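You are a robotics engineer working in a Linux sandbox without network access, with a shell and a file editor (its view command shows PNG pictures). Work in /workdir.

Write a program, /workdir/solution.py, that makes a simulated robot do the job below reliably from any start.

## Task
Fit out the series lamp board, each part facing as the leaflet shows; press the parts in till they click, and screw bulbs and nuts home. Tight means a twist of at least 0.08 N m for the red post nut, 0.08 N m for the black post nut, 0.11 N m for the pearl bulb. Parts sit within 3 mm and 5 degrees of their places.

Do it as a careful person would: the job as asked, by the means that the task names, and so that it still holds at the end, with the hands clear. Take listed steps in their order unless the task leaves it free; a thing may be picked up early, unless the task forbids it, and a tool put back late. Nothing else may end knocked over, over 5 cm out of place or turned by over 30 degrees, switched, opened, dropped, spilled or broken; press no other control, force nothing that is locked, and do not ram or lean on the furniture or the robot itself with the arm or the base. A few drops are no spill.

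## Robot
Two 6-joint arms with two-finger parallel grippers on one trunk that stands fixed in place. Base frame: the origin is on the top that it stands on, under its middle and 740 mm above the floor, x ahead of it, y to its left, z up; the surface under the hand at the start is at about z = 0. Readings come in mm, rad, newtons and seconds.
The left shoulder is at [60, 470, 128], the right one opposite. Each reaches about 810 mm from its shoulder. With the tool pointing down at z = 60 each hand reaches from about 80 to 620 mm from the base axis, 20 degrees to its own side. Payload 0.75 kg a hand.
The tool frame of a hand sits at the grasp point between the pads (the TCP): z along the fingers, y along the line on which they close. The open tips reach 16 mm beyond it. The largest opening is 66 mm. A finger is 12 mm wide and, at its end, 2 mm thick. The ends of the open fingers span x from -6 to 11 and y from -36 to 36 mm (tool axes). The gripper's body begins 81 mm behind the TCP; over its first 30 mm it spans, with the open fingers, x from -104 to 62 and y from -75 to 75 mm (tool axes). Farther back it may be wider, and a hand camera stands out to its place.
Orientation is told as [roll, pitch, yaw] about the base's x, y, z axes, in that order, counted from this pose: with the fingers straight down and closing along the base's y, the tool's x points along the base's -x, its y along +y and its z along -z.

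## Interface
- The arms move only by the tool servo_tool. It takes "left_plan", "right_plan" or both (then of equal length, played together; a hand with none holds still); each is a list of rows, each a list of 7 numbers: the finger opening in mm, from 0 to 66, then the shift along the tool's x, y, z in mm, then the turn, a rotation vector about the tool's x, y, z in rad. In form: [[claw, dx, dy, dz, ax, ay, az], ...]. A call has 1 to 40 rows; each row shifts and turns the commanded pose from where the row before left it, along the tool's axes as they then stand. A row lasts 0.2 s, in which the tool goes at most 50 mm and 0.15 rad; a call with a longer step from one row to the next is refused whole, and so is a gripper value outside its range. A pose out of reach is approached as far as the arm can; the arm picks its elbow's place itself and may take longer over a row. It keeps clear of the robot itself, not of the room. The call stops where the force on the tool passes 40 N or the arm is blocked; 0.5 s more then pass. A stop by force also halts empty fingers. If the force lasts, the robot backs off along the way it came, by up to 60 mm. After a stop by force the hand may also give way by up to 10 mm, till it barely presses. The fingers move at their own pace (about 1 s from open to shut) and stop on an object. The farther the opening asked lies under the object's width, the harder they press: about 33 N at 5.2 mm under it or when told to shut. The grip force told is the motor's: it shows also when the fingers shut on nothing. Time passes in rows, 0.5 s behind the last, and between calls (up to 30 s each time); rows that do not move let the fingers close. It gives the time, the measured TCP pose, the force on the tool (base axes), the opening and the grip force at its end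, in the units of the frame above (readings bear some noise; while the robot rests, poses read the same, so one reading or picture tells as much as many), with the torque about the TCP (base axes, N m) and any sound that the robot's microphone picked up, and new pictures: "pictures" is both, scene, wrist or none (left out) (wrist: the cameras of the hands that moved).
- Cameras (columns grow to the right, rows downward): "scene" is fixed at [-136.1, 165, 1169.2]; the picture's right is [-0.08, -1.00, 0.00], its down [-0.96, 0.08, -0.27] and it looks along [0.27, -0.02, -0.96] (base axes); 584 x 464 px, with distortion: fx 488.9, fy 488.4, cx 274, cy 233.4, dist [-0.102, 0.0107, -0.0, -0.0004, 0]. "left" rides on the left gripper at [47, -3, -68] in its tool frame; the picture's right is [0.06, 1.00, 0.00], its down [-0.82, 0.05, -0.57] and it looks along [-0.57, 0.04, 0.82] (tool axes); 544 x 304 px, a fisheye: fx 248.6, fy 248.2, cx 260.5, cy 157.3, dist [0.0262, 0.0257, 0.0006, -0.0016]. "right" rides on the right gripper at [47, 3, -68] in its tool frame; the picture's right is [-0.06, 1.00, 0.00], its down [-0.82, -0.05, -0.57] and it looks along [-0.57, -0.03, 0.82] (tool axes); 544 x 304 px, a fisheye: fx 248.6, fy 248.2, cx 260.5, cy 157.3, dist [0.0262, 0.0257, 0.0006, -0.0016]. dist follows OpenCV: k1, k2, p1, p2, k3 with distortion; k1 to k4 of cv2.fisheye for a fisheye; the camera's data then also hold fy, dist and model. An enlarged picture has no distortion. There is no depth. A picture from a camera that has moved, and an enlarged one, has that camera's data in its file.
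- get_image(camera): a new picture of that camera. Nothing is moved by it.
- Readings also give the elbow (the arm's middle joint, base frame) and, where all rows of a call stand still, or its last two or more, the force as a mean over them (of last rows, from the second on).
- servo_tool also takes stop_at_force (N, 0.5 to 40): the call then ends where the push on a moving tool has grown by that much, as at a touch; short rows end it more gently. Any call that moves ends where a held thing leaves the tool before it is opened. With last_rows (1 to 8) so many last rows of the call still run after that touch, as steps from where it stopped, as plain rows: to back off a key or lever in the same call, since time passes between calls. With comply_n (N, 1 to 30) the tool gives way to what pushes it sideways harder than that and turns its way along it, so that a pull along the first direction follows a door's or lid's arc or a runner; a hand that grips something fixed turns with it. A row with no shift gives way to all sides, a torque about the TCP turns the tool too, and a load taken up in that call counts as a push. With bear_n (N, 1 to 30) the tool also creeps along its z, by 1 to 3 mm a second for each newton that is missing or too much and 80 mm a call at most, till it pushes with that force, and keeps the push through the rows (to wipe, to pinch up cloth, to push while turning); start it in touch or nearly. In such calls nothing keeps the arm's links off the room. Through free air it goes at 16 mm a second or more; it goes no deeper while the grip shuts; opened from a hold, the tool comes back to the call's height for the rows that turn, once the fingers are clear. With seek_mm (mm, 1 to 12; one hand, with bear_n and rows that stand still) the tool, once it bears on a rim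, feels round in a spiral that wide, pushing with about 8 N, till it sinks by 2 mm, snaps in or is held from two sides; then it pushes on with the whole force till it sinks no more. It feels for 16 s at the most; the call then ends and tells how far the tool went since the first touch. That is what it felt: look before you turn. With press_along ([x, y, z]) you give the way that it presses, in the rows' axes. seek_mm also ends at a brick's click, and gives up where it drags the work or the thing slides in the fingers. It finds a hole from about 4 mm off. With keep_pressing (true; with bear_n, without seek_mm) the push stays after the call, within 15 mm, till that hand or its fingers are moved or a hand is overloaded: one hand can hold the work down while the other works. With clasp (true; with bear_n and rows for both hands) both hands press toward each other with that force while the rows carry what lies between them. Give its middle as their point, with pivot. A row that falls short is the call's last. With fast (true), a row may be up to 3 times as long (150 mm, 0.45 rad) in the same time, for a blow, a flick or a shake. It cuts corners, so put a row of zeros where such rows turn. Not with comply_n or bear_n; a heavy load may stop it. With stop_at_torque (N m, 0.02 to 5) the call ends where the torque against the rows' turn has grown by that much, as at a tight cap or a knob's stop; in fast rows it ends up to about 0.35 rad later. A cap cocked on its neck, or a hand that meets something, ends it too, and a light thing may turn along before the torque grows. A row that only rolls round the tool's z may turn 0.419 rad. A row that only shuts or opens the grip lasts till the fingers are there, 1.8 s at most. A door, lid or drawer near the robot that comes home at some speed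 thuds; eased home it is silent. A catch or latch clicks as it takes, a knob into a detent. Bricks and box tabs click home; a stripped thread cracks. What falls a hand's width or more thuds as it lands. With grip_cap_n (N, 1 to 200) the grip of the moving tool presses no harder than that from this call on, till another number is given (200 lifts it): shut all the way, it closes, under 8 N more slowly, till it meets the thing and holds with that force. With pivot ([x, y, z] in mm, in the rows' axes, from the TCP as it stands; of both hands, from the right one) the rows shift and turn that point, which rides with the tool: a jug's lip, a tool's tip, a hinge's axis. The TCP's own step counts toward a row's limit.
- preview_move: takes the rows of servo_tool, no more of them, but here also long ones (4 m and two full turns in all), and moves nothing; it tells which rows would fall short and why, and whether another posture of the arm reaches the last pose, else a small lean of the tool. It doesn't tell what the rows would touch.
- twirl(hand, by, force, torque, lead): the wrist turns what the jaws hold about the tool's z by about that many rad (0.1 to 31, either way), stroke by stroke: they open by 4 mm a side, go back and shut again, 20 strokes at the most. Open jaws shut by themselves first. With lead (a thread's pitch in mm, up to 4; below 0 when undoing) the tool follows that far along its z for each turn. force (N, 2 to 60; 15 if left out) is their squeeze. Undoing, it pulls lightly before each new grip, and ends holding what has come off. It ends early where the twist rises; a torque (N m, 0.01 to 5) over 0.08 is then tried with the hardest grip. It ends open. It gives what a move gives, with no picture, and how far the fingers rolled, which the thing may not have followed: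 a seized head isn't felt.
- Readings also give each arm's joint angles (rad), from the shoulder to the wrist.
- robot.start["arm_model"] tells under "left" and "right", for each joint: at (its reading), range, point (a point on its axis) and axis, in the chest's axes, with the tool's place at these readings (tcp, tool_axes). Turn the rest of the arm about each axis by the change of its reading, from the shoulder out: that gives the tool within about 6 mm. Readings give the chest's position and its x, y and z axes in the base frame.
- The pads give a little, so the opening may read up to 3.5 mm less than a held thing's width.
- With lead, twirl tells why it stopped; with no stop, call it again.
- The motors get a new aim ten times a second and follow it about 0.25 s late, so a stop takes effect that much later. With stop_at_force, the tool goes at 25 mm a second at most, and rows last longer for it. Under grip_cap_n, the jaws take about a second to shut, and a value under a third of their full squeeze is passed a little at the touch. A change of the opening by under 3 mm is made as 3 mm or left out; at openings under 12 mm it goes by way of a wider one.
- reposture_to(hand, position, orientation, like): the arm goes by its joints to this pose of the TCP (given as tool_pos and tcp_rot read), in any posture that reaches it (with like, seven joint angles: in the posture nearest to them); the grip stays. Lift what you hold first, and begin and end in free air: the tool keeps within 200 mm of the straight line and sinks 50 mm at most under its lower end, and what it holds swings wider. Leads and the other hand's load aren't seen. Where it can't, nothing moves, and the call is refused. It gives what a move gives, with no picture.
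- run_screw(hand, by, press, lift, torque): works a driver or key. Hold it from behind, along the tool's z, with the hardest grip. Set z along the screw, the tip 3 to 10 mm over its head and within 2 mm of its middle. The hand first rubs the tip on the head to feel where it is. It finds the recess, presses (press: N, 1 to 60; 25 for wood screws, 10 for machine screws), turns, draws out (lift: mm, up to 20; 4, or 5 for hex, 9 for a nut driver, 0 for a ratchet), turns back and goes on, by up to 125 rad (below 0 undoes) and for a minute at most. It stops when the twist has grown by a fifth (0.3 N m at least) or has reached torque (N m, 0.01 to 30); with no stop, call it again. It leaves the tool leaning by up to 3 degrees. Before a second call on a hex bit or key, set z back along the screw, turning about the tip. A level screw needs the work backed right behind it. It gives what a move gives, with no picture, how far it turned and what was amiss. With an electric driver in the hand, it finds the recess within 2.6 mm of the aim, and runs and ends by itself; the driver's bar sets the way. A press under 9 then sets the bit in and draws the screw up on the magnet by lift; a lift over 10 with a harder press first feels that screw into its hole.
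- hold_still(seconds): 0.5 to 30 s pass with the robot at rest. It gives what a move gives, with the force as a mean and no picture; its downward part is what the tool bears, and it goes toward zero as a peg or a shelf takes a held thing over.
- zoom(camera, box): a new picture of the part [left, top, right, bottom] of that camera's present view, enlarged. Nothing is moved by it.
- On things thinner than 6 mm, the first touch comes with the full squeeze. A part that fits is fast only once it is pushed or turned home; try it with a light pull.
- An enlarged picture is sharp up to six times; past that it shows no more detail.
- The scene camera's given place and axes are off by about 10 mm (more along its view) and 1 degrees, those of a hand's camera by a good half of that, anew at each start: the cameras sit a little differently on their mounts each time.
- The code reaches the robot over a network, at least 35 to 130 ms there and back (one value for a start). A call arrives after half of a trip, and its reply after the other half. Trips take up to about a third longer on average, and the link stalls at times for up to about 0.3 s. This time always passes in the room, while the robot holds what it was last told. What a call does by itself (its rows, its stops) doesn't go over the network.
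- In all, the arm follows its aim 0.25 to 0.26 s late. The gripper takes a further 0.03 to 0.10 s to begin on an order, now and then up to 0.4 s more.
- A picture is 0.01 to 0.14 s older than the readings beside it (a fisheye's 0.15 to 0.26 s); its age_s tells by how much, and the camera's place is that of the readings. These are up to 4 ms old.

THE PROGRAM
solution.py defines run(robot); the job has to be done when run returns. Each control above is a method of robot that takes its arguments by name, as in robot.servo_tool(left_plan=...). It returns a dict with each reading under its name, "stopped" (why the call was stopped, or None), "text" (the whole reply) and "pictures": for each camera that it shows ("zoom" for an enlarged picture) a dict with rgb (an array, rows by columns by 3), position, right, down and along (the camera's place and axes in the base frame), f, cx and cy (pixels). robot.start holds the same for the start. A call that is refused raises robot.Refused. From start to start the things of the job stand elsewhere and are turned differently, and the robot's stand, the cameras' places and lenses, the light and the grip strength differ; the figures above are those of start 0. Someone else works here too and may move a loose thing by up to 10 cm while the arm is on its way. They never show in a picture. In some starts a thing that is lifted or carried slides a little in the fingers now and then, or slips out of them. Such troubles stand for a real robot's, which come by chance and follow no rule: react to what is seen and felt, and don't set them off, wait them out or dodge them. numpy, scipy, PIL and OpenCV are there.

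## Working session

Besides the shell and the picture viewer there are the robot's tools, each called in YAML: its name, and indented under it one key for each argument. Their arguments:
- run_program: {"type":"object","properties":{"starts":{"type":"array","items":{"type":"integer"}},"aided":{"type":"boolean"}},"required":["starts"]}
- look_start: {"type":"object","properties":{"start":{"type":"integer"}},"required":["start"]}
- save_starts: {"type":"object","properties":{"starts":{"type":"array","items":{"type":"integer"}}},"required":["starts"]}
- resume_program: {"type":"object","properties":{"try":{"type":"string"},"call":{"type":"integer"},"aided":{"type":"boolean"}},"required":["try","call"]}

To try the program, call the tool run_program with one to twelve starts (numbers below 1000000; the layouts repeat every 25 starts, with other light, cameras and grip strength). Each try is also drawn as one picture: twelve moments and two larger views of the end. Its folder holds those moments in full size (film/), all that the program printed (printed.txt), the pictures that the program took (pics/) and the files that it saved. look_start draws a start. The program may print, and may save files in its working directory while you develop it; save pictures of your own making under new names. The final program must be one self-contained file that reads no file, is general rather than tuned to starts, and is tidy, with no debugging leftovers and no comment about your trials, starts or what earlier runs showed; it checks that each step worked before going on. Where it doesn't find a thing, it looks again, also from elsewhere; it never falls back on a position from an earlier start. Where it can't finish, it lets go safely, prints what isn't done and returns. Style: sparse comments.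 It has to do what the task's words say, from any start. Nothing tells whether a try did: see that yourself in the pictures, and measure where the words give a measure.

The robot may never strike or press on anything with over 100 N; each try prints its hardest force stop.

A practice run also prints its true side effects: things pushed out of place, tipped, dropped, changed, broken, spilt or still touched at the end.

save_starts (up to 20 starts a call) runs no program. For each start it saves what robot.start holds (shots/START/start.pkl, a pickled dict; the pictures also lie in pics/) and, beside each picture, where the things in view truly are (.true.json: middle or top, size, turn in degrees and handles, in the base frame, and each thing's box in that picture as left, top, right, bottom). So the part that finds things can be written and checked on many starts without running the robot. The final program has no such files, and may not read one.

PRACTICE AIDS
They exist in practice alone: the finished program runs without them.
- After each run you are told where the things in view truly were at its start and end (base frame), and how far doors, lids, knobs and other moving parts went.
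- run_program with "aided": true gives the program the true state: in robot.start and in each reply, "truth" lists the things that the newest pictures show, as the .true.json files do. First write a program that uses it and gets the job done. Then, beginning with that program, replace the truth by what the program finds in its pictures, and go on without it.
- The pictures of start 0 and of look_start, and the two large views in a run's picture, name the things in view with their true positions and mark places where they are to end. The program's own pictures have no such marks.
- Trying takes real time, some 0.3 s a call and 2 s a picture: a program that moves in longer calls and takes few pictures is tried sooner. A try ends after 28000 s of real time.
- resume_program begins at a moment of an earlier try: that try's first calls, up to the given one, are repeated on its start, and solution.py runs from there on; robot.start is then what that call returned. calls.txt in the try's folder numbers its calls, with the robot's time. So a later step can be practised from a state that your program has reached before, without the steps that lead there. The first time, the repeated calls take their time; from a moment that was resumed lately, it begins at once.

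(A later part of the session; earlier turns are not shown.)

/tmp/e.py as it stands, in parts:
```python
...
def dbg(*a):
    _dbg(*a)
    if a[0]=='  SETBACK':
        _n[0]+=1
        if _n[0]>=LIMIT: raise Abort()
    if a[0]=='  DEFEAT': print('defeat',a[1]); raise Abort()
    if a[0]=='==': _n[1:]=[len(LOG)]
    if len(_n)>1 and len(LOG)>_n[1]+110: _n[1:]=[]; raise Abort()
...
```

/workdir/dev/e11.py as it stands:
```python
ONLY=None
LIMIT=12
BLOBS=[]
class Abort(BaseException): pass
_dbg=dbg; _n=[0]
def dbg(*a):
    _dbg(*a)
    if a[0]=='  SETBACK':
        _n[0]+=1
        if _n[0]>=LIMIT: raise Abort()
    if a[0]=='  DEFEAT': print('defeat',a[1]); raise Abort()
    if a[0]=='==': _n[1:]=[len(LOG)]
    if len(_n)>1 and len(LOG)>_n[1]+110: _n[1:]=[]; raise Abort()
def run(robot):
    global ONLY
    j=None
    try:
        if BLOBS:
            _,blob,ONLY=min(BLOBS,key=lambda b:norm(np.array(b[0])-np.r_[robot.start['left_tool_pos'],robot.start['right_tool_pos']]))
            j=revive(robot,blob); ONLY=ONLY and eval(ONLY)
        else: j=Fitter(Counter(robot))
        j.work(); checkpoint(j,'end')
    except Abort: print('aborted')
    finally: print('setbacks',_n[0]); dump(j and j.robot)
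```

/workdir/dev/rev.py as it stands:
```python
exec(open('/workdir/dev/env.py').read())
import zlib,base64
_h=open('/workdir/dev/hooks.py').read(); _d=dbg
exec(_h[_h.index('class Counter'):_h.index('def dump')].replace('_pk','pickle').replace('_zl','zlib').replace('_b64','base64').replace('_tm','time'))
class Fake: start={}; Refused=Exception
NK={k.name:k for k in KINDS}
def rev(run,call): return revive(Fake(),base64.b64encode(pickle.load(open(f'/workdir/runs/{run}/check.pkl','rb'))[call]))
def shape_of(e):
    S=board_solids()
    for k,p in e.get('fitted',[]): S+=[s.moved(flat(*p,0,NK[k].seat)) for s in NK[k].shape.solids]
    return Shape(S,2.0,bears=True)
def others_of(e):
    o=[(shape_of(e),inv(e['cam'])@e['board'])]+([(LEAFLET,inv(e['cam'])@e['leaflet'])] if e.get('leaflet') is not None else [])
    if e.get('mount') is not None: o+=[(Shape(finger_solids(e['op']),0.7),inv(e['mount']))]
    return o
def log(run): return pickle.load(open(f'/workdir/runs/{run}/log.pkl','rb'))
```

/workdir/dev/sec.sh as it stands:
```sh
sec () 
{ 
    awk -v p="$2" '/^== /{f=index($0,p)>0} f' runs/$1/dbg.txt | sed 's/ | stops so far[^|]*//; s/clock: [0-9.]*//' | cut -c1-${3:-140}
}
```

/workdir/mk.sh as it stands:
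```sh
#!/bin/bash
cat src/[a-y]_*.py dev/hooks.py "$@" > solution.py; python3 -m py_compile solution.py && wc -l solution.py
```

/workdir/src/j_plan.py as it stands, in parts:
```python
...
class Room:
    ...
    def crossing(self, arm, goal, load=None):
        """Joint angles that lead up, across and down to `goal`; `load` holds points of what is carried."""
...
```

```bash
cd /workdir && . dev/sec.sh; sec 036_start75 "cover" 190 | grep -v "lower" | head -150
```

```text
== cover plate (-68, -62) call 177 clock 327.10
  route left fit [228.16  19.5 ] 7.45 lean 0 w 58 d 3 at [478.25 466.47] -103.66 end tilt 0.00 0.00
    part 50 0.73 0.73 [ 0.26 -2.22 -1.43 -0.27 -0.09  0.08]
    near 52 0.54 [-0.37  0.07 -0.04 -0.03 -0.01 -0.  ]
      settled 0 [-0.62  0.64  0.05]
    grip 56.80 58 32.30
      HALT  | stopped in row 34 (left hand): the held thing left the tool; the commanded pose is now the measured one
  SETBACK stopped in row 34 (left hand): the held thing left the tool; the commanded pose is now the measured one 
  LOST at [362.13 115.69  96.12] 185
        look 53
    hints left [(0.52, [380.0, 130.0, 67.0])]
    hints left [(0.34, [380.0, 128.0, 59.0])]
    hints left [(0.59, [381.0, 130.0, 67.0])]
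    hints left [(0.54, [380.0, 130.0, 67.0])]
    seen cover plate 1.00 [379.43 128.22  63.13] -35.10 tilt 31.51
  SETBACK there is no way to bring it to its place 
    hints scene []
    hints scene []
    hints scene []
    hints scene []
    hints scene []
    hints scene []
    hints scene [(0.58, [383.0, 130.0, 60.0])]
    hints scene []
    hints left [(0.34, [385.0, 126.0, 63.0])]
    hints left [(0.57, [381.0, 130.0, 67.0])]
    seen cover plate 1.00 [379.6  128.28  62.97] -35.11 tilt 31.49
  lacking [] 109
  SETBACK there is no way to bring it to its place 
    hints scene []
    hints scene []
    hints scene []
    hints scene []
    hints scene []
    hints scene []
    hints scene [(0.58, [383.0, 130.0, 60.0])]
    hints scene []
    hints left [(0.53, [380.0, 130.0, 67.0])]
    hints left [(0.58, [381.0, 130.0, 67.0])]
    seen cover plate 1.00 [379.49 128.21  62.99] -35.11 tilt 31.49
  lacking [] 110
  SETBACK there is no way to bring it to its place 
    hints scene []
    hints scene []
    hints scene []
    hints scene []
    hints scene []
    hints scene []
    hints scene [(0.58, [383.0, 130.0, 60.0])]
    hints scene []
    hints left [(0.34, [385.0, 126.0, 63.0])]
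    hints left [(0.59, [381.0, 130.0, 67.0])]
    seen cover plate 1.00 [379.47 128.2   63.19] -35.11 tilt 31.50
  lacking [] 109
  SETBACK there is no way to bring it to its place 
    hints scene []
    hints scene []
    hints scene []
    hints scene []
    hints scene []
    hints scene []
    hints scene [(0.58, [383.0, 130.0, 60.0])]
    hints scene []
    hints left [(0.34, [385.0, 126.0, 62.0])]
    hints left [(0.59, [381.0, 130.0, 67.0])]
    seen cover plate 1.00 [379.42 128.17  63.24] -35.10 tilt 31.50
  lacking [] 110
  SETBACK there is no way to bring it to its place 
    hints scene []
    hints scene []
    hints scene []
    hints scene []
    hints scene []
    hints scene []
    hints scene [(0.58, [383.0, 130.0, 60.0])]
    hints scene []
    hints left [(0.52, [380.0, 130.0, 67.0])]
    hints left [(0.58, [381.0, 130.0, 67.0])]
    seen cover plate 1.00 [379.55 128.14  63.15] -35.10 tilt 31.49
  lacking [] 110
  SETBACK there is no way to bring it to its place 
    hints scene []
    hints scene []
    hints scene []
    hints scene []
    hints scene []
    hints scene []
    hints scene [(0.58, [383.0, 130.0, 60.0])]
    hints scene []
    hints left [(0.53, [380.0, 130.0, 67.0])]
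    hints left [(0.58, [381.0, 130.0, 67.0])]
    seen cover plate 1.00 [379.55 128.33  63.3 ] -35.12 tilt 31.50
  lacking [] 110
  SETBACK there is no way to bring it to its place 
    hints scene []
    hints scene []
    hints scene []
    hints scene []
    hints scene []
    hints scene []
    hints scene [(0.58, [383.0, 130.0, 60.0])]
    hints scene []
    hints left [(0.54, [380.0, 130.0, 67.0])]
    hints left [(0.59, [381.0, 130.0, 67.0])]
    seen cover plate 1.00 [379.63 128.24  63.05] -35.10 tilt 31.50
  lacking [] 111
  SETBACK there is no way to bring it to its place 
    hints scene []
    hints scene []
    hints scene []
    hints scene []
    hints scene []
    hints scene []
    hints scene [(0.58, [383.0, 130.0, 60.0])]
    hints scene []
    hints left [(0.52, [380.0, 130.0, 67.0])]
    hints left [(0.59, [381.0, 130.0, 67.0])]
    seen cover plate 1.00 [379.6  128.14  62.94] -35.10 tilt 31.49
  lacking [] 109
  SETBACK there is no way to bring it to its place 
    hints scene []
    hints scene []
    hints scene []
    hints scene []
    hints scene []
    hints scene []
    hints scene [(0.58, [383.0, 130.0, 60.0])]
    hints scene []
    hints left [(0.34, [385.0, 126.0, 63.0])]
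    hints left [(0.58, [381.0, 130.0, 67.0])]
    seen cover plate 1.00 [379.6  128.28  63.32] -35.10 tilt 31.48
  lacking [] 110
  SETBACK there is no way to bring it to its place 
    hints scene []
    hints scene []
    hints scene []
    hints scene []
    hints scene []
    hints scene []
    hints scene [(0.58, [383.0, 130.0, 60.0])]
    hints scene []
    hints left [(0.35, [385.0, 126.0, 63.0])]
    hints left [(0.58, [381.0, 130.0, 67.0])]
    seen cover plate 1.00 [379.49 128.17  63.04] -35.11 tilt 31.52
  lacking [] 110
  SETBACK there is no way to bring it to its place 
```

```bash
cd /workdir && grep -h -B3 "LOST" runs/0[23]*/dbg.txt | grep -c LOST; for f in runs/02[6-9]*/dbg.txt runs/03*/dbg.txt; do awk -v f=$(basename $(dirname $f)) '/^==/{p=$2" "$3} /grip /{g=$0} /HALT/{h=$0; sub(/.*stopped in/,"",h)} /LOST/{print f, p, substr(h,1,22), $0, g}' $f; done | cut -c1-150; cat dev/show.py; ls runs/036_start75 runs/036_start75/film
```

```text
11
031_start9 ammeter (138,  row 6 (right hand): t   LOST at [ 227.98 -353.     97.26] 257     grip 46.80 48 32.50
032_start28 three-pin module  row 6 (left hand): th   LOST at [275.38 355.48  96.98] 254     grip 38.80 40 33.20
032_start28 three-pin module  row 7 (left hand): th   LOST at [448.48 340.28 118.64] 463     grip 46.80 44 32.30
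035_start51 ammeter (138,  row 5 (right hand): t   LOST at [ 242.29 -270.63   81.74] 518     grip 46.80 48 33.20
036_start59 cover plate  row 7 (left hand): th   LOST at [404.19 277.43  95.04] 233     grip 57.10 58 32.90
036_start66 cover plate  row 6 (left hand): th   LOST at [494.66 342.55  94.52] 367     grip 57.10 58 30.00
036_start67 voltmeter (68,  row 7 (left hand): th   LOST at [184.39  39.14  98.41] 242     grip 49.60 50.40 33.30
036_start75 cover plate  row 34 (left hand): t   LOST at [362.13 115.69  96.12] 185     grip 56.80 58 32.30
# show.py RUN n n n ... : overlays of the logged fits
exec(open('/workdir/dev/rev.py').read())
L=log(sys.argv[1]); ims=[]
for n in map(int,sys.argv[2:]):
    e=L[n]; v=View(e['pic']); im=v.rgb.copy()
    sc=3 if im.shape[1]<500 else 2
    im=cv2.resize(im,None,fx=sc,fy=sc,interpolation=cv2.INTER_CUBIC)
    if e.get('T') is not None:
        sh=NK[e['kind']].shape if 'kind' in e else BOARD
        oth=[(Shape(finger_solids(e['op']),0.7),inv(e['mount']))] if e.get('mount') is not None else []
        o=Outline(v,sh,e['T'],oth,None); o.place(v,e['T'])
        for u in o.uv: cv2.circle(im,tuple(((u+0.5)*sc).astype(int)),1,(255,0,255),-1)
    im=cv2.resize(im,None,fx=520/im.shape[0],fy=520/im.shape[0],interpolation=cv2.INTER_AREA)
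    cv2.putText(im,f"{n} {e['tag']}",(5,20),0,0.7,(255,255,0),2); ims.append(im)
rows=[];cur=[]
for im in ims:
    if sum(i.shape[1] for i in cur)+im.shape[1]>1600 and cur: rows.append(cur); cur=[]
    cur.append(im)
rows.append(cur); W=max(sum(i.shape[1] for i in r) for r in rows)
Image.fromarray(np.vstack([np.pad(np.hstack(r),((0,0),(0,W-sum(i.shape[1] for i in r)),(0,0))) for r in rows])).save('/workdir/pics/m.png')
runs/036_start75:
calls.txt
check.pkl
dbg.txt
film
film.png
log.pkl
pics
printed.txt
solution.py
track.pkl

runs/036_start75/film:
00_0s.png
01_22s.png
02_54s.png
03_82s.png
04_110s.png
05_146s.png
06_198s.png
07_249s.png
08_311s.png
09_400s.png
10_498s.png
11_604s.png
```

```bash
cd /workdir && python3 dev/show.py 036_start75 53 54 55 56 57 58; cat src/i_detect.py | sed -n 95,251p; cat src/h_room.py
```

```text
def likeness(view, level, kind, T, others, cells=72):
    """How well a thing's colours show where the pose T puts them, and nowhere round about."""
    uv = view.project(apply(T, kind.shape.points))
    if view.inside(uv, 0).mean() < 0.85:
        return 0.0
    pad = 0.2 * np.ptp(uv, axis=0).min()
    grid = np.stack(np.meshgrid(*np.linspace(uv.min(0) - pad, uv.max(0) + pad, cells).T), -1).reshape(-1, 2)
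    rays = view.rays(grid)
    depth, material, normal = kind.shape.cast(inv(T)[:3, 3], rays @ T[:3, :3])
    lit = (normal @ (view.told[2, :3] @ T[:3, :3]) > 0.5) & (normal @ T[2, :3] < -0.3)
    plain = view.inside(grid, 0)
    for other, To in others:
        plain &= other.cast(inv(To)[:3, 3], rays @ To[:3, :3])[0] >= depth
    if plain[material >= 0].sum() < 0.6 * (material >= 0).sum():
        return 0.0
    colours = level[tuple(np.clip(np.round(grid), 0, view.size - 1).astype(int).T[::-1])]
    masks, shares = hues(colours, 1.0), []
    masks["dark"] |= colours.max(1) < 0.75 * np.percentile(colours.max(1), 90)
    for name, hue in HUE_OF.items():
        own = ndimage.binary_erosion((material == MATERIAL[name]).reshape(cells, -1)).ravel()
        own &= plain & lit
        if own.sum() >= 3:
            stains = hues(colours)["dark"][own].mean() if name == "white" else 0.0
            shares.append(masks[hue][own].mean() - 4 * stains)
    outside = plain & ~ndimage.binary_dilation((material >= 0).reshape(cells, -1), iterations=2).ravel()
    spill = hues(colours, -0.6 * (kind.hue == "dark"))[kind.hue][outside].sum() / max((material >= 0).sum(), 1)
    return float(np.clip(min(shares, default=0.0) / 0.8, 0, 1) * np.exp(-3 * spill))


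def covered(view, others, hue=None):
    """The pixels that known shapes take up; of a shape that bears, only its solids of the given hue count."""
    mask = np.zeros(view.rgb.shape[:2], np.uint8)
    for shape, T in others:
        for solid in shape.solids:
            P = apply(T, solid.rings.reshape(-1, 3))
            if P[:, 2].min() > 5 and not (hue and shape.bears and LOOKS.get(solid.material) != hue):
                cv2.fillConvexPoly(mask, cv2.convexHull(np.clip(view.project(P), -1e4, 1e4).astype(np.int32)), 1)
    return mask > 0


def blots(view, camera, mask, grain=2):
    """The patches of a mask that may be things: their area, middle pixel and direction."""
    mask = cv2.morphologyEx(mask.astype(np.uint8), cv2.MORPH_OPEN, np.ones((grain, grain)))
    for contour in cv2.findContours(mask, cv2.RETR_EXTERNAL, cv2.CHAIN_APPROX_NONE)[0]:
        hull = cv2.convexHull(contour)
        middle, size, angle = cv2.minAreaRect(on_plane(view, camera, hull, 15.0)[:, :2].astype(np.float32))
        if len(contour) > 20 and (TABLE[0] < middle).all() and (middle < TABLE[1]).all() and min(size) > 9:
            yaw = np.radians(angle) + (np.pi / 2 if size[1] > size[0] else 0)
            yield cv2.contourArea(hull), view.project(apply(inv(camera), np.r_[middle, 15.0])), yaw


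def explained(view, camera, things, pixel):
    u, v = np.clip(pixel, 0, view.size - 1).astype(int)
    return covered(view, [(thing.kind.shape, inv(camera) @ thing.T) for thing in things])[v, u]


def area_seen(view, kind, T):
    return cv2.contourArea(cv2.convexHull(view.project(apply(T, kind.shape.points[::3])).astype(np.float32)))


def rank_guesses(view, camera, guesses, reach, whole=False):
    """Guesses (kind, pose in the room) with the shift that lays each best on the picture's edges, the best first."""
    ranked = []
    for kind, P in guesses:
        T = inv(camera) @ P
        line = Outline(view, kind.whole if whole else kind.shape, T, (), "wood" if P[2, 3] > TOP - 1 else "table", 70)
        if len(line) >= 20:
            span = max(reach * view.f[0] / norm(T[:3, 3]), 4)
            shifts, grain = likely_shifts(view, line, T, span, 1 if guesses[1:] else 3)
            ranked += [(score, kind, T, line, pixels, grain) for score, pixels in shifts]
    return sorted(ranked, key=lambda entry: -entry[0])


def identify(view, camera, level, others, guesses, reach=12.0):
    """The thing that best explains the picture, out of guesses (kind, pose in the room) up to `reach` mm off."""

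    def spread(kind):
        return np.array([reach, reach, 5, 0.02, 0.02, 0.15 if kind.period else 0.001])

    def judge(kind, start, prior, pixels):
        fit = fit_pose(view, kind.shape, start, spread(kind), pixels, prior, others, about=kind.middle)
        like = likeness(view, level, kind, fit.T, others) if fit.score > 0.3 else 0.0
        grounded = np.exp(-0.5 * (max(abs((camera @ fit.T)[2, 3]) - 8, 0) / 10) ** 2)
        return Thing(kind, camera @ fit.T, fit.score * (0.2 + 0.8 * like) * grounded, fit)

    ranked, tried, best = rank_guesses(view, camera, guesses, reach), [], None
    for score, kind, T, line, pixels, grain in ranked:
        tried.append(kind)
        if tried.count(kind) <= 3 and score > 0.7 * ranked[0][0]:
            thing = judge(kind, shifted(view, line, T, pixels, spread(kind), kind.middle), T, 3.0 * grain + 2)
            first = thing.T
            for yaw in kind.lookalike_turns() if tried.count(kind) == 1 and thing.fit.score > 0.4 else ():
                turned = inv(camera) @ first @ flat(0, 0, yaw)
                thing = max(thing, judge(kind, turned, turned, 4.0), key=lambda thing: thing.quality)
            if best is None or thing.quality > best.quality:
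                best = thing
    return best


def find_things(view, camera, level, others, known):
    """The things standing on the table in a picture, but for those already known there."""
    free, found = ~covered(view, others), []
    patches = [(*blot, hue) for hue, mask in hues(level).items() for blot in blots(view, camera, mask & free)]
    for area, pixel, yaw, hue in sorted(patches, key=lambda patch: -patch[0]):
        if explained(view, camera, known + found, pixel):
            continue
        guesses = []
        for kind in KINDS:
            x, y, _ = on_plane(view, camera, pixel, 0.7 * kind.size[2])[0]
            if kind.hue == hue and 0.3 < area / area_seen(view, kind, inv(camera) @ flat(x, y, yaw)) < 2.2:
                guesses += [(kind, flat(x, y, yaw + a)) for a in kind.yaws(np.pi if kind.size[0] > 100 else np.pi / 12)]
        thing = identify(view, camera, level, others, guesses)
        if thing and thing.quality > 0.4:
            x, y, _ = on_plane(view, camera, view.project(apply(inv(camera), thing.middle)), thing.kind.middle[2])[0]
            found.append(Thing(thing.kind, flat(x, y, yaw_of(thing.T)), thing.quality))
    return found


def find_fallen(view, camera, level, others, known, kind, board):
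    """The things of a kind that lie any way up in a picture, on the table or on the board."""
    grain = max(2, round(3 * view.f[0] / camera[2, 3]))
    taken = [(thing.kind.shape, inv(camera) @ thing.T) for thing in known]
    patches, found = [], []
    for hue in {kind.hue, HUE_OF.get(kind.shape.solids[0].material, kind.hue)}:
        free = ~ndimage.binary_dilation(covered(view, others + taken, hue), iterations=max(grain // 2, 1))
        patches += blots(view, camera, hues(level)[hue] & free, grain)
    for area, pixel, _ in sorted(patches, key=lambda patch: -patch[0])[:8]:
        over_board = (np.abs(apply(inv(board), on_plane(view, camera, pixel, TOP + 10)[0])[:2]) < (182, 102)).all()
        floor = TOP if over_board else 0.0
        x, y, _ = on_plane(view, camera, pixel, floor + 0.6 * kind.size.min())[0]
        share = area / area_seen(view, kind, inv(camera) @ flat(x, y, 0, floor))
        if explained(view, camera, found, pixel) or not 0.15 < share < 6:
            continue
        guesses = [(kind, kind.lying(rot, x, y, floor)) for rot in kind.falls()]
        spread, things = np.array([10, 10, 10, 0.25, 0.25, 0.25]), []
        for _, _, T, line, pixels, coarse in rank_guesses(view, camera, guesses, 0.3 * kind.size.max() + 4, True)[:20]:
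            start = shifted(view, line, T, pixels, spread * [1, 1, 1, 0.1, 0.1, 0.1], kind.middle)
            fit = fit_pose(view, kind.whole, start, spread, 3.0 * coarse + 2, T, others + taken, about=kind.middle)
            if fit.score > 0.3:
                P = camera @ fit.T
                quality = fit.score * (0.2 + 0.8 * likeness(view, level, kind, fit.T, others + taken))
                down = kind.rests[(kind.rests @ P[2, :3]).argmin()]
                sway = np.cross(down, P[2, :3])
                if norm(sway) < 0.2 and down @ P[2, :3] < 0:
                    things.append(Thing(kind, P @ pose(kind.middle, turn(-sway)) @ pose(-kind.middle), quality))
                else:
                    things.append(Thing(kind, P, 0.8 * quality))
        thing = max(things, key=lambda thing: thing.quality, default=None)
        if thing and thing.quality > 0.3:
            ray, high = thing.middle - camera[:3, 3], kind.lowest(thing.T) - floor
            if abs(high) < 6 or not over_board:
                thing.T = shift(*-ray * high / ray[2]) @ thing.T
            found.append(thing)
    return found


# ---------------------------------------------------------------- keeping clear

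class Block:
    """An obstacle: a box of half sizes `half`, grown sideways by `radius`."""

    def __init__(self, T, half, radius=0.0):
        self.T, self.half, self.radius = T, np.array(half, float), radius
        self.extent = np.abs(T[:3, :3]) @ (self.half + [radius, radius, 0])

    def distance(self, points):
        d = np.abs((points - self.T[:3, 3]) @ self.T[:3, :3]) - self.half
        side = np.hypot(*np.maximum(d[:, :2], 0).T) + np.minimum(d[:, :2].max(1), 0) - self.radius
        return np.hypot(np.maximum(side, 0), np.maximum(d[:, 2], 0)) + np.minimum(np.maximum(side, d[:, 2]), 0)


def block_round(corners, T, round_):
    lo, hi = corners.min(0), corners.max(0)
    half = (hi - lo) / 2
    return Block(T @ pose(lo + half), half * UP, half[0]) if round_ else Block(T @ pose(lo + half), half)


def blocks_of(solids, T):
    return [block_round(s.rings.reshape(-1, 3), T, len(s.rings[0]) > 4) for s in solids if np.ptp(s.rings[..., 2]) > 1]


def post(p, radius, height):
    return Block(shift(p[0], p[1], height / 2), UP * height / 2, radius)


def gap(points, blocks, enough=30.0):
    """The least distance between the points and the blocks, as far as it matters."""
    lo, hi = points.min(0), points.max(0)
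    for block in blocks:
        centre = block.T[:3, 3]
        if (np.maximum(lo - centre, centre - hi) - block.extent).max() < enough:
            enough = min(enough, float(block.distance(points).min()))
    return enough


@lru_cache
def hand_points(opening):
    """Points on the hand's surface, in the tool's axes."""
    points = []
    for back in (0, 5, 10, 16, 23, 31, 40, 50, 62, 78, 97):
        for x in np.linspace(-1, 1, 3 + back // 30) * (6 + 0.28 * back) + 2.5:
            for y in (0.1 * back, 2 + 0.445 * back):
                points += [(x, s * (opening / 2 + y), 16 - back) for s in (1, -1)]
    rim = [(62, 0), (62, 25), (30, 45), (25, 75), (0, 75), (-25, 75), (-35, 35), (-70, 25), (-104, 20), (-104, 0)]
    points += [(x, s * y, z) for x, y in rim for s in (1, -1) for z in (-81, -111, -150)]
    points += [(47, 0, -55), (65, 0, -62), (0, 0, -81), (-50, 0, -81)]
    return np.r_[np.array(points, float), ring(100, -190, n=8), ring(100, -240, n=8)]


def stoop(T):
    """The cost of the hand's body coming near the table."""
    points = hand_points(66.0)
    height = apply(T, points[points[:, 2] < -50])[:, 2].min()
    return 3 * max(12 - height, 0) if height > 4 else np.inf


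def foot_gap(arm, T):
    """How far the robot reckons the hand to be from the arm's foot: by its readings, and with the fingers wide open."""
    points = apply(arm.chain.forward(arm.joints(T)), hand_points(66.0))
    return gap(points, [Block(shift(*arm.chain.shoulder[:2], 49), UP * 27, 103)], 40.0)


class Thing:
    """A loose thing as it was last seen."""

    def __init__(self, kind, T, quality=1.0, fit=None):
        self.kind, self.T, self.quality, self.fit = kind, T, quality, fit

    @property
    def floor(self):
        """The level on which it rests."""
        return TOP if self.kind.lowest(self.T) > TOP / 2 else 0.0

    @property
    def middle(self):
        return apply(self.T, self.kind.middle)

    @property
    def standing(self):
        """Whether it stands upright on the table."""
        return self.T[2, 2] > 0.99 and not self.floor

    def block(self):
        return block_round(self.kind.corners, self.T, self.kind.round)
```

View /workdir/pics/m.png

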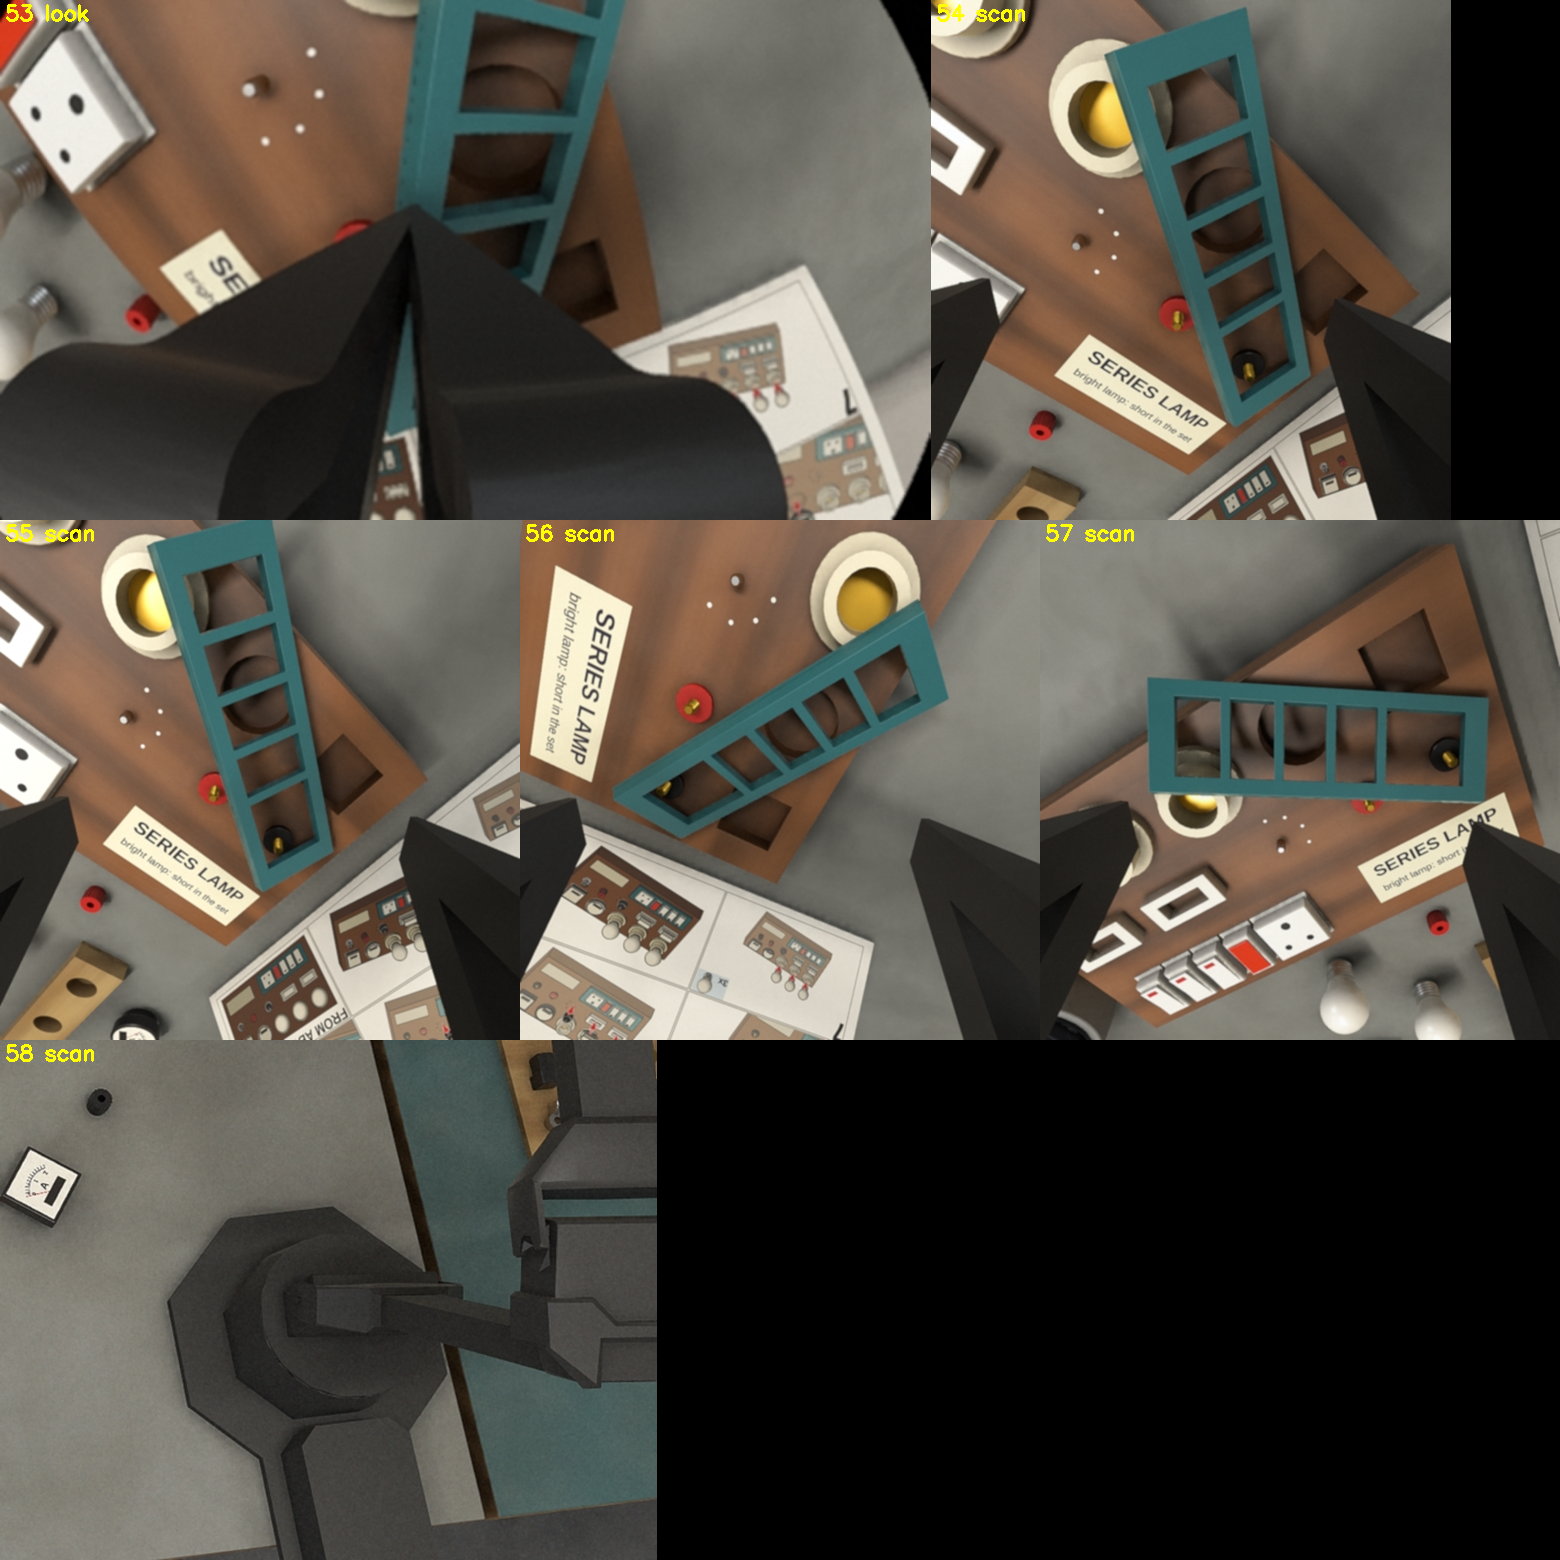

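```bash
cd /workdir && grep -n -A8 "fuse carrier (-135" runs/036_start76/dbg.txt | cut -c1-120; python3 dev/show.py 036_start76 83 85 86 87 84 91; cat dev/rev.py; sed -n 1,60p src/d_models.py
```

```text
315:== fuse carrier (-135, 4) call 346 clock 641.00
316-  route left fit [290.4  171.89] 1.94 lean 0 w 36 d 4.00 at [311.23 320.71] 69.83 end tilt 0.00 0.00
317-    part 88 0.82 0.82 [-0.14 -2.05  0.8   0.27 -0.47 -0.41]
318-    near 90 0.86 [-0.23 -0.03 -0.05  0.16 -0.07 -0.07]
319-      settled 0 [-0.26 -0.73  0.64]
320-    grip 34.80 36 33.10
321-    held 91 0.72 0.72 [-0.88  0.43 -0.6  -0.09  1.   -0.1 ]
322-    board 92 0.73 753 [ 0.07  0.23 -0.09 -0.03 -0.22 -0.06]
323-        lower [-0.5  -0.37 -4.38] False
exec(open('/workdir/dev/env.py').read())
import zlib,base64
_h=open('/workdir/dev/hooks.py').read(); _d=dbg
exec(_h[_h.index('class Counter'):_h.index('def dump')].replace('_pk','pickle').replace('_zl','zlib').replace('_b64','base64').replace('_tm','time'))
class Fake: start={}; Refused=Exception
NK={k.name:k for k in KINDS}
def rev(run,call): return revive(Fake(),base64.b64encode(pickle.load(open(f'/workdir/runs/{run}/check.pkl','rb'))[call]))
def shape_of(e):
    S=board_solids()
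    for k,p in e.get('fitted',[]): S+=[s.moved(flat(*p,0,NK[k].seat)) for s in NK[k].shape.solids]
    return Shape(S,2.0,bears=True)
def others_of(e):
    o=[(shape_of(e),inv(e['cam'])@e['board'])]+([(LEAFLET,inv(e['cam'])@e['leaflet'])] if e.get('leaflet') is not None else [])
    if e.get('mount') is not None: o+=[(Shape(finger_solids(e['op']),0.7),inv(e['mount']))]
    return o
def log(run): return pickle.load(open(f'/workdir/runs/{run}/log.pkl','rb'))
# ---------------------------------------------------------------- the board, its parts and the fingers

TOP = 48.0


def board_solids():
    S = [box(360, 200, 0, TOP, "wood", lines=[1], uprights=False), decal(rect(110.2, 40.2, TOP, 110, -62), "cream")]
    S += [decal(rect(19.6, 34.6, TOP, x, -62), "pit") for x in (-135, -107, -79, -51)]
    S += [decal(rect(41.6, 34.6, TOP, -12, -62), "pit"), decal(ring(42.5, TOP, 68, 63), "pit"),
          decal(rect(38.6, 38.6, TOP, 138, 63), "pit")]
    for x in (-140, -70, 0):
        S += [drum(52, TOP, 55.6, "cream", x, 63), drum(38, 55.6, 76, "cream", x, 63, lines=[1]),
              decal(ring(26.6, 76, x, 63), "well")]
    for x in (-135, -60):
        S += [box(53.7, 25.7, TOP, 59.7, "white", x, 4), decal(rect(34.6, 12.6, 59.7, x, 4), "pit")]
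    S += [drum(5, TOP, 58, "steel", 20, 4, 12, lines=[], uprights=False)]
    S += [decal(ring(2.4, TOP, 20 + 19 * np.sin(a), 4 + 19 * np.cos(a), 10), "white") for a in 0.698 * np.arange(4)]
    for x, colour in ((85, "red"), (140, "black")):
        stud = [ring(d, z, x, 4, 12) for d, z in ((6, 53), (6, 63), (4, 65))]
        S += [drum(21, TOP, 53, colour, x, 4), Solid(stud, "brass", lines=[0, 2])]
    return S


def module_solids(extra=0.0):
    body = [rect(22 + extra, 39.9, 12.5), rect(22 + extra, 39.9, 21.9), rect(19.5 + extra, 37.7, 24)]
    return [box(19 + extra, 34, 0, 11, "slate", lines=[], uprights=False), box(26 + extra, 46, 11, 12.5, "white"),
            Solid(body, "white")]


def switch_solids():
    def sloped(corners):
        return corners + np.outer(26.05 + 0.113 * corners[:, 1], UP)

    return module_solids() + [Solid([rect(16, 31.4, 23), sloped(rect(16, 31.4, 0))], "white", lines=[1]),
                              Solid([sloped(rect(8, 3.7, z, 0, 11.65)) for z in (-0.1, 0.25)], "red", [1], False)]


def socket_solids():
    holes = ((7.1, 0, 10.5), (5.4, 9.5, -9), (5.4, -9.5, -9))
    return module_solids(22) + [decal(ring(d, 24, x, y, 16), "bore") for d, x, y in holes]


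def cover_solids():
    ends = [-92.0] + [x + s * 11.3 for x in (-67, -39, -11, 17) for s in (-1, 1)] + [33.7, 78.3, 92.0]
    bars = [(184, 8.7, 0, s * 24.65) for s in (1, -1)]
    bars += [(b - a, 40.6, (a + b) / 2, 0) for a, b in zip(ends[::2], ends[1::2])]
    return [box(w, l, 0, 9, "teal", x, y, lines=[1], uprights=False, walls="shade") for w, l, x, y in bars]


def voltmeter_solids():
    return [drum(42, 0, 12, "black", lines=[], uprights=False),
            Solid([ring(50.4, 12), ring(50.4, 23.9), ring(48.3, 25.2)], "black"),
            decal(ring(43.8, 25.2, n=40), "cream"), box(26, 7.8, 25.2, 25.9, "black", 0, -11.8)]


def ammeter_solids():
    return [box(38, 38, 0, 12, "black", lines=[], uprights=False), box(47.8, 47.8, 11.8, 25.3, "black"),
            decal(rect(42.8, 42.8, 26), "cream"), decal(rect(25.5, 7.8, 26.15, 0, -11.4), "black")]
```

View /workdir/pics/m.png

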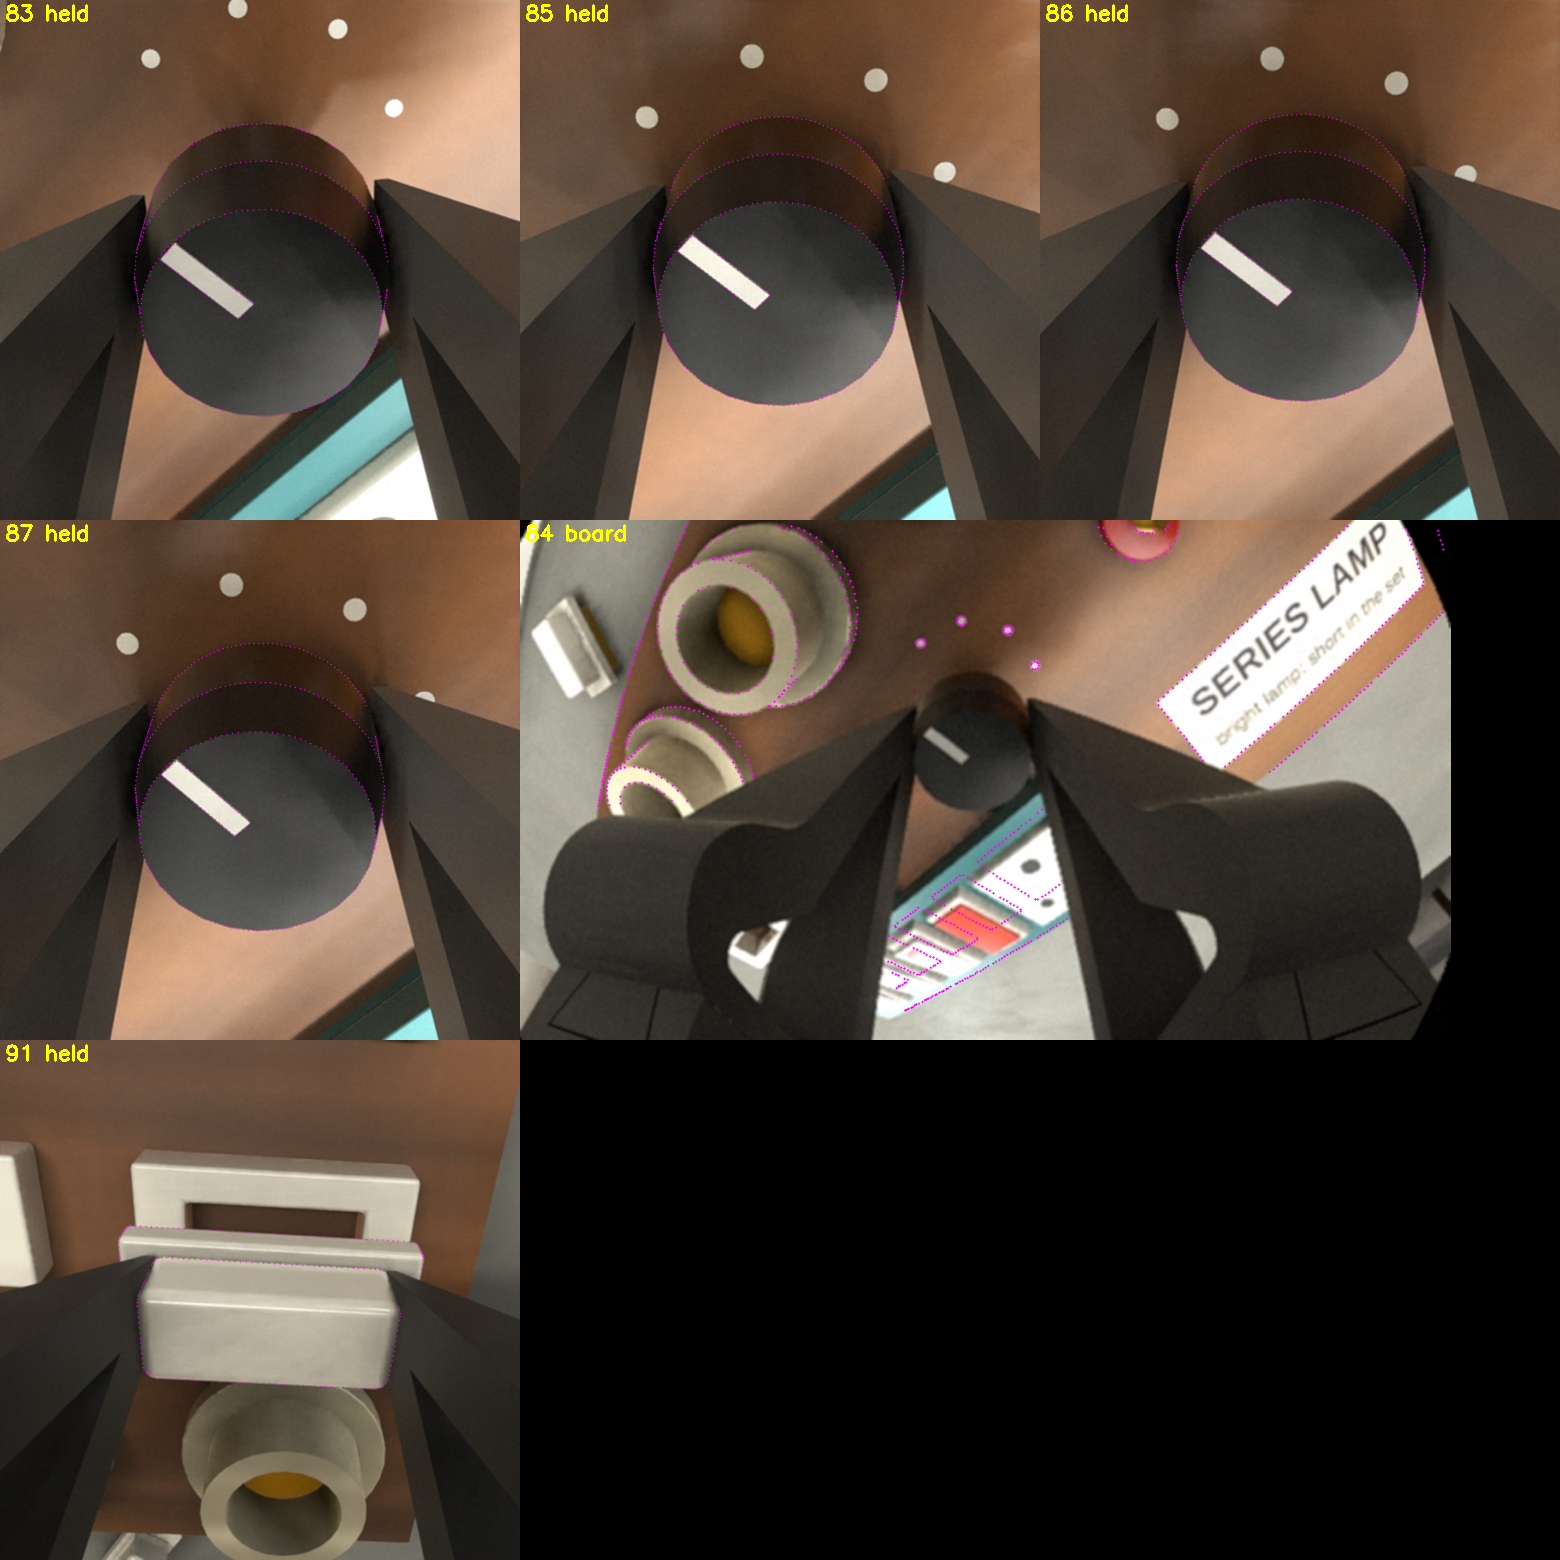

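```bash
cd /workdir && grep -c "HEARD.*pop" runs/03*/dbg.txt | grep -v ":0"; for f in $(grep -l "HEARD.*pop" runs/02[6-9]*/dbg.txt runs/03*/dbg.txt); do echo "## $f"; grep -B3 -A2 "HEARD.*pop" $f | cut -c1-130; done | head -90; grep -h HEARD runs/03*/dbg.txt | awk '{$NF=""; print}' | sort | uniq -c
```

```text
runs/031_start6/dbg.txt:1
runs/032_start25/dbg.txt:1
runs/033_start36/dbg.txt:1
runs/036_start76/dbg.txt:1
runs/036_start77/dbg.txt:1
runs/036_start81/dbg.txt:1
## runs/031_start6/dbg.txt
      HEARD snap 814.80
      bear 24 [-5.1, -11.9, 25.8] clock: 814.8 | heard: snap | stops so far: 1, the hardest at 50 N
      at [-0.53 -0.03 33.88  3.05 -1.54 -0.43]
      HEARD pop 815.60
      HEARD snap 816.70
== knob (20, 4) call 402 clock 818.20
## runs/032_start25/dbg.txt
      HEARD snap 540.10
      bear 24 [-1.8, -7.8, 22.9] clock: 540.1 | heard: snap
      at [-0.11  1.25 46.55  1.59 -0.34  0.3 ]
      HEARD pop 540.90
      HEARD snap 541.90
== fuse carrier (-135, 4) call 331 clock 543.30
## runs/033_start36/dbg.txt
      HEARD snap 901.10
      bear 24 [0.4, -8.3, 27.4] clock: 901.1 | heard: snap
      at [ 1.8   0.86 35.02  1.66  1.78  0.12]
      HEARD pop 901.90
      POPPED
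    held 120 0.77 0.77 [ 0.39  0.06 -0.78  0.84 -1.19  0.05]
## runs/036_start76/dbg.txt
      HEARD snap 626.90
      bear 30 [1.5, 1.3, 36.0] clock: 626.9 | heard: snap
      at [ 0.53 -1.89 47.85  0.89  2.01 -0.94]
      HEARD pop 627.70
      POPPED
    held 87 0.70 0.70 [-0.7  -0.14 -0.65 -1.06  0.55  2.72]
## runs/036_start77/dbg.txt
      HEARD snap 337.00
      bear 24 [0.3, 7.5, 26.5] clock: 337.0 | heard: snap
      at [ 0.29  1.01 47.11  0.22 -0.42  0.11]
      HEARD pop 338.80
      POPPED
      HEARD snap 340.20
## runs/036_start81/dbg.txt
      HEARD snap 1257.10
      bear 24 [-1.3, 3.8, 26.8] clock: 1257.1 | heard: snap
      at [ 1.33  0.44 35.8   0.96 -1.64 -0.11]
      HEARD pop 1257.90
      HEARD snap 1258.90
== knob (20, 4) call 531 clock 1260.30
      6 HEARD pop 
    627 HEARD snap 
```

```bash
cd /workdir && python3 - <<'E'
import re,glob,numpy as np
np.set_printoptions(suppress=True,precision=1,linewidth=200)
for kind in ('knob','voltmeter'):
    a=[];n=0
    for r in sorted(glob.glob('runs/03[0-9]_*')):
        try: t=open(r+'/dbg.txt').read()
        except: continue
        for sec in re.split(r'^== ',t,flags=re.M)[1:]:
            if sec.startswith(kind):
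                n+=1
                for m in re.finditer(r'grip [^\n]*\n(?:[^\n]*crossing[^\n]*\n)?\s+held \d+ [\d.]+ [\d.]+ \[([^\]]*)\]',sec): a.append(float(m[1].split()[5]))
                if 'REGRIP' in sec: print(kind,'regrip',r)
    print(kind,n,np.sort(a))
E
tail -30 runs/036_start76/calls.txt | head -3; sed -n '325,348p' runs/036_start76/calls.txt | cut -c1-150; cat res.sh
```

```text
knob regrip runs/030_start10
knob regrip runs/031_start14
knob regrip runs/033_start28
knob regrip runs/035_start51
knob regrip runs/036_start76
knob 55 [-2.1 -1.8 -1.7 -1.1 -0.9 -0.9 -0.7 -0.6 -0.6 -0.5 -0.5 -0.5 -0.5 -0.5 -0.4 -0.4 -0.3 -0.3 -0.2 -0.2 -0.2 -0.2 -0.2 -0.1 -0.1 -0.1 -0.1 -0.1 -0.1 -0.1 -0.1 -0.1 -0.  -0.  -0.  -0.  -0.  -0.   0.
  0.1  0.1  0.1  0.1  0.2  0.2  0.2  0.2  0.2  0.2  0.2  0.3  0.3  0.3  0.4  0.7  0.8  0.8  0.9  1.   1.   1.6  2.8]
voltmeter regrip runs/032_start42
voltmeter regrip runs/036_start67
voltmeter 56 [-0.2 -0.1 -0.1 -0.1 -0.1 -0.1 -0.1 -0.1 -0.1 -0.1 -0.  -0.  -0.  -0.  -0.  -0.  -0.  -0.  -0.  -0.  -0.   0.   0.   0.   0.   0.   0.   0.   0.   0.   0.1  0.1  0.1  0.1  0.1  0.1  0.1  0.1  0.1
  0.1  0.1  0.1  0.1  0.1  0.2  0.2  0.2  0.2  0.2  0.2  0.3  0.3  0.4  0.5  4.4  5.   5.9  6.2]
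714 1308.5 s servo_tool
715 1309.5 s servo_tool
716 1310.5 s servo_tool
325 604.9 s servo_tool
326 620.5 s servo_tool
327 621.3 s reposture_to
328 621.4 s zoom
329 623.7 s servo_tool
330 624.5 s reposture_to
331 624.6 s zoom
332 626.9 s servo_tool
333 627.7 s reposture_to
334 628.7 s servo_tool
335 629.7 s servo_tool
336 630.5 s reposture_to
337 630.6 s zoom
338 631.6 s servo_tool
339 632.6 s servo_tool
340 633.6 s servo_tool
341 634.6 s servo_tool
342 635.6 s servo_tool
343 637.8 s servo_tool
344 638.6 s reposture_to
345 639.6 s servo_tool
346 641.0 s servo_tool
347 649.8 s servo_tool
348 650.6 s servo_tool
#!/bin/bash
# ./res.sh RUNDIR:CALL[:ONLY-list] ... -> solution.py resuming from those checkpoints (LIMIT=n env: setbacks till abort)
python3 - "$@" <<'PY'
import sys,pickle,base64,zlib,os
s=open('dev/e11.py').read(); B=[]
for a in sys.argv[1:]:
    run,call,only=(a.split(':')+[None])[:3]; b=pickle.load(open(f'runs/{run}/check.pkl','rb'))[int(call)]
    d=pickle.loads(zlib.decompress(b)); B.append(([float(v) for e in d['arms'] for v in e['read'][:3,3]],base64.b64encode(b).decode(),only))
s=s.replace('BLOBS=[]','BLOBS='+repr(B)).replace('LIMIT=12','LIMIT='+os.environ.get('LIMIT','12'))
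open('/tmp/e.py','w').write(s)
PY
./mk.sh /tmp/e.py
```

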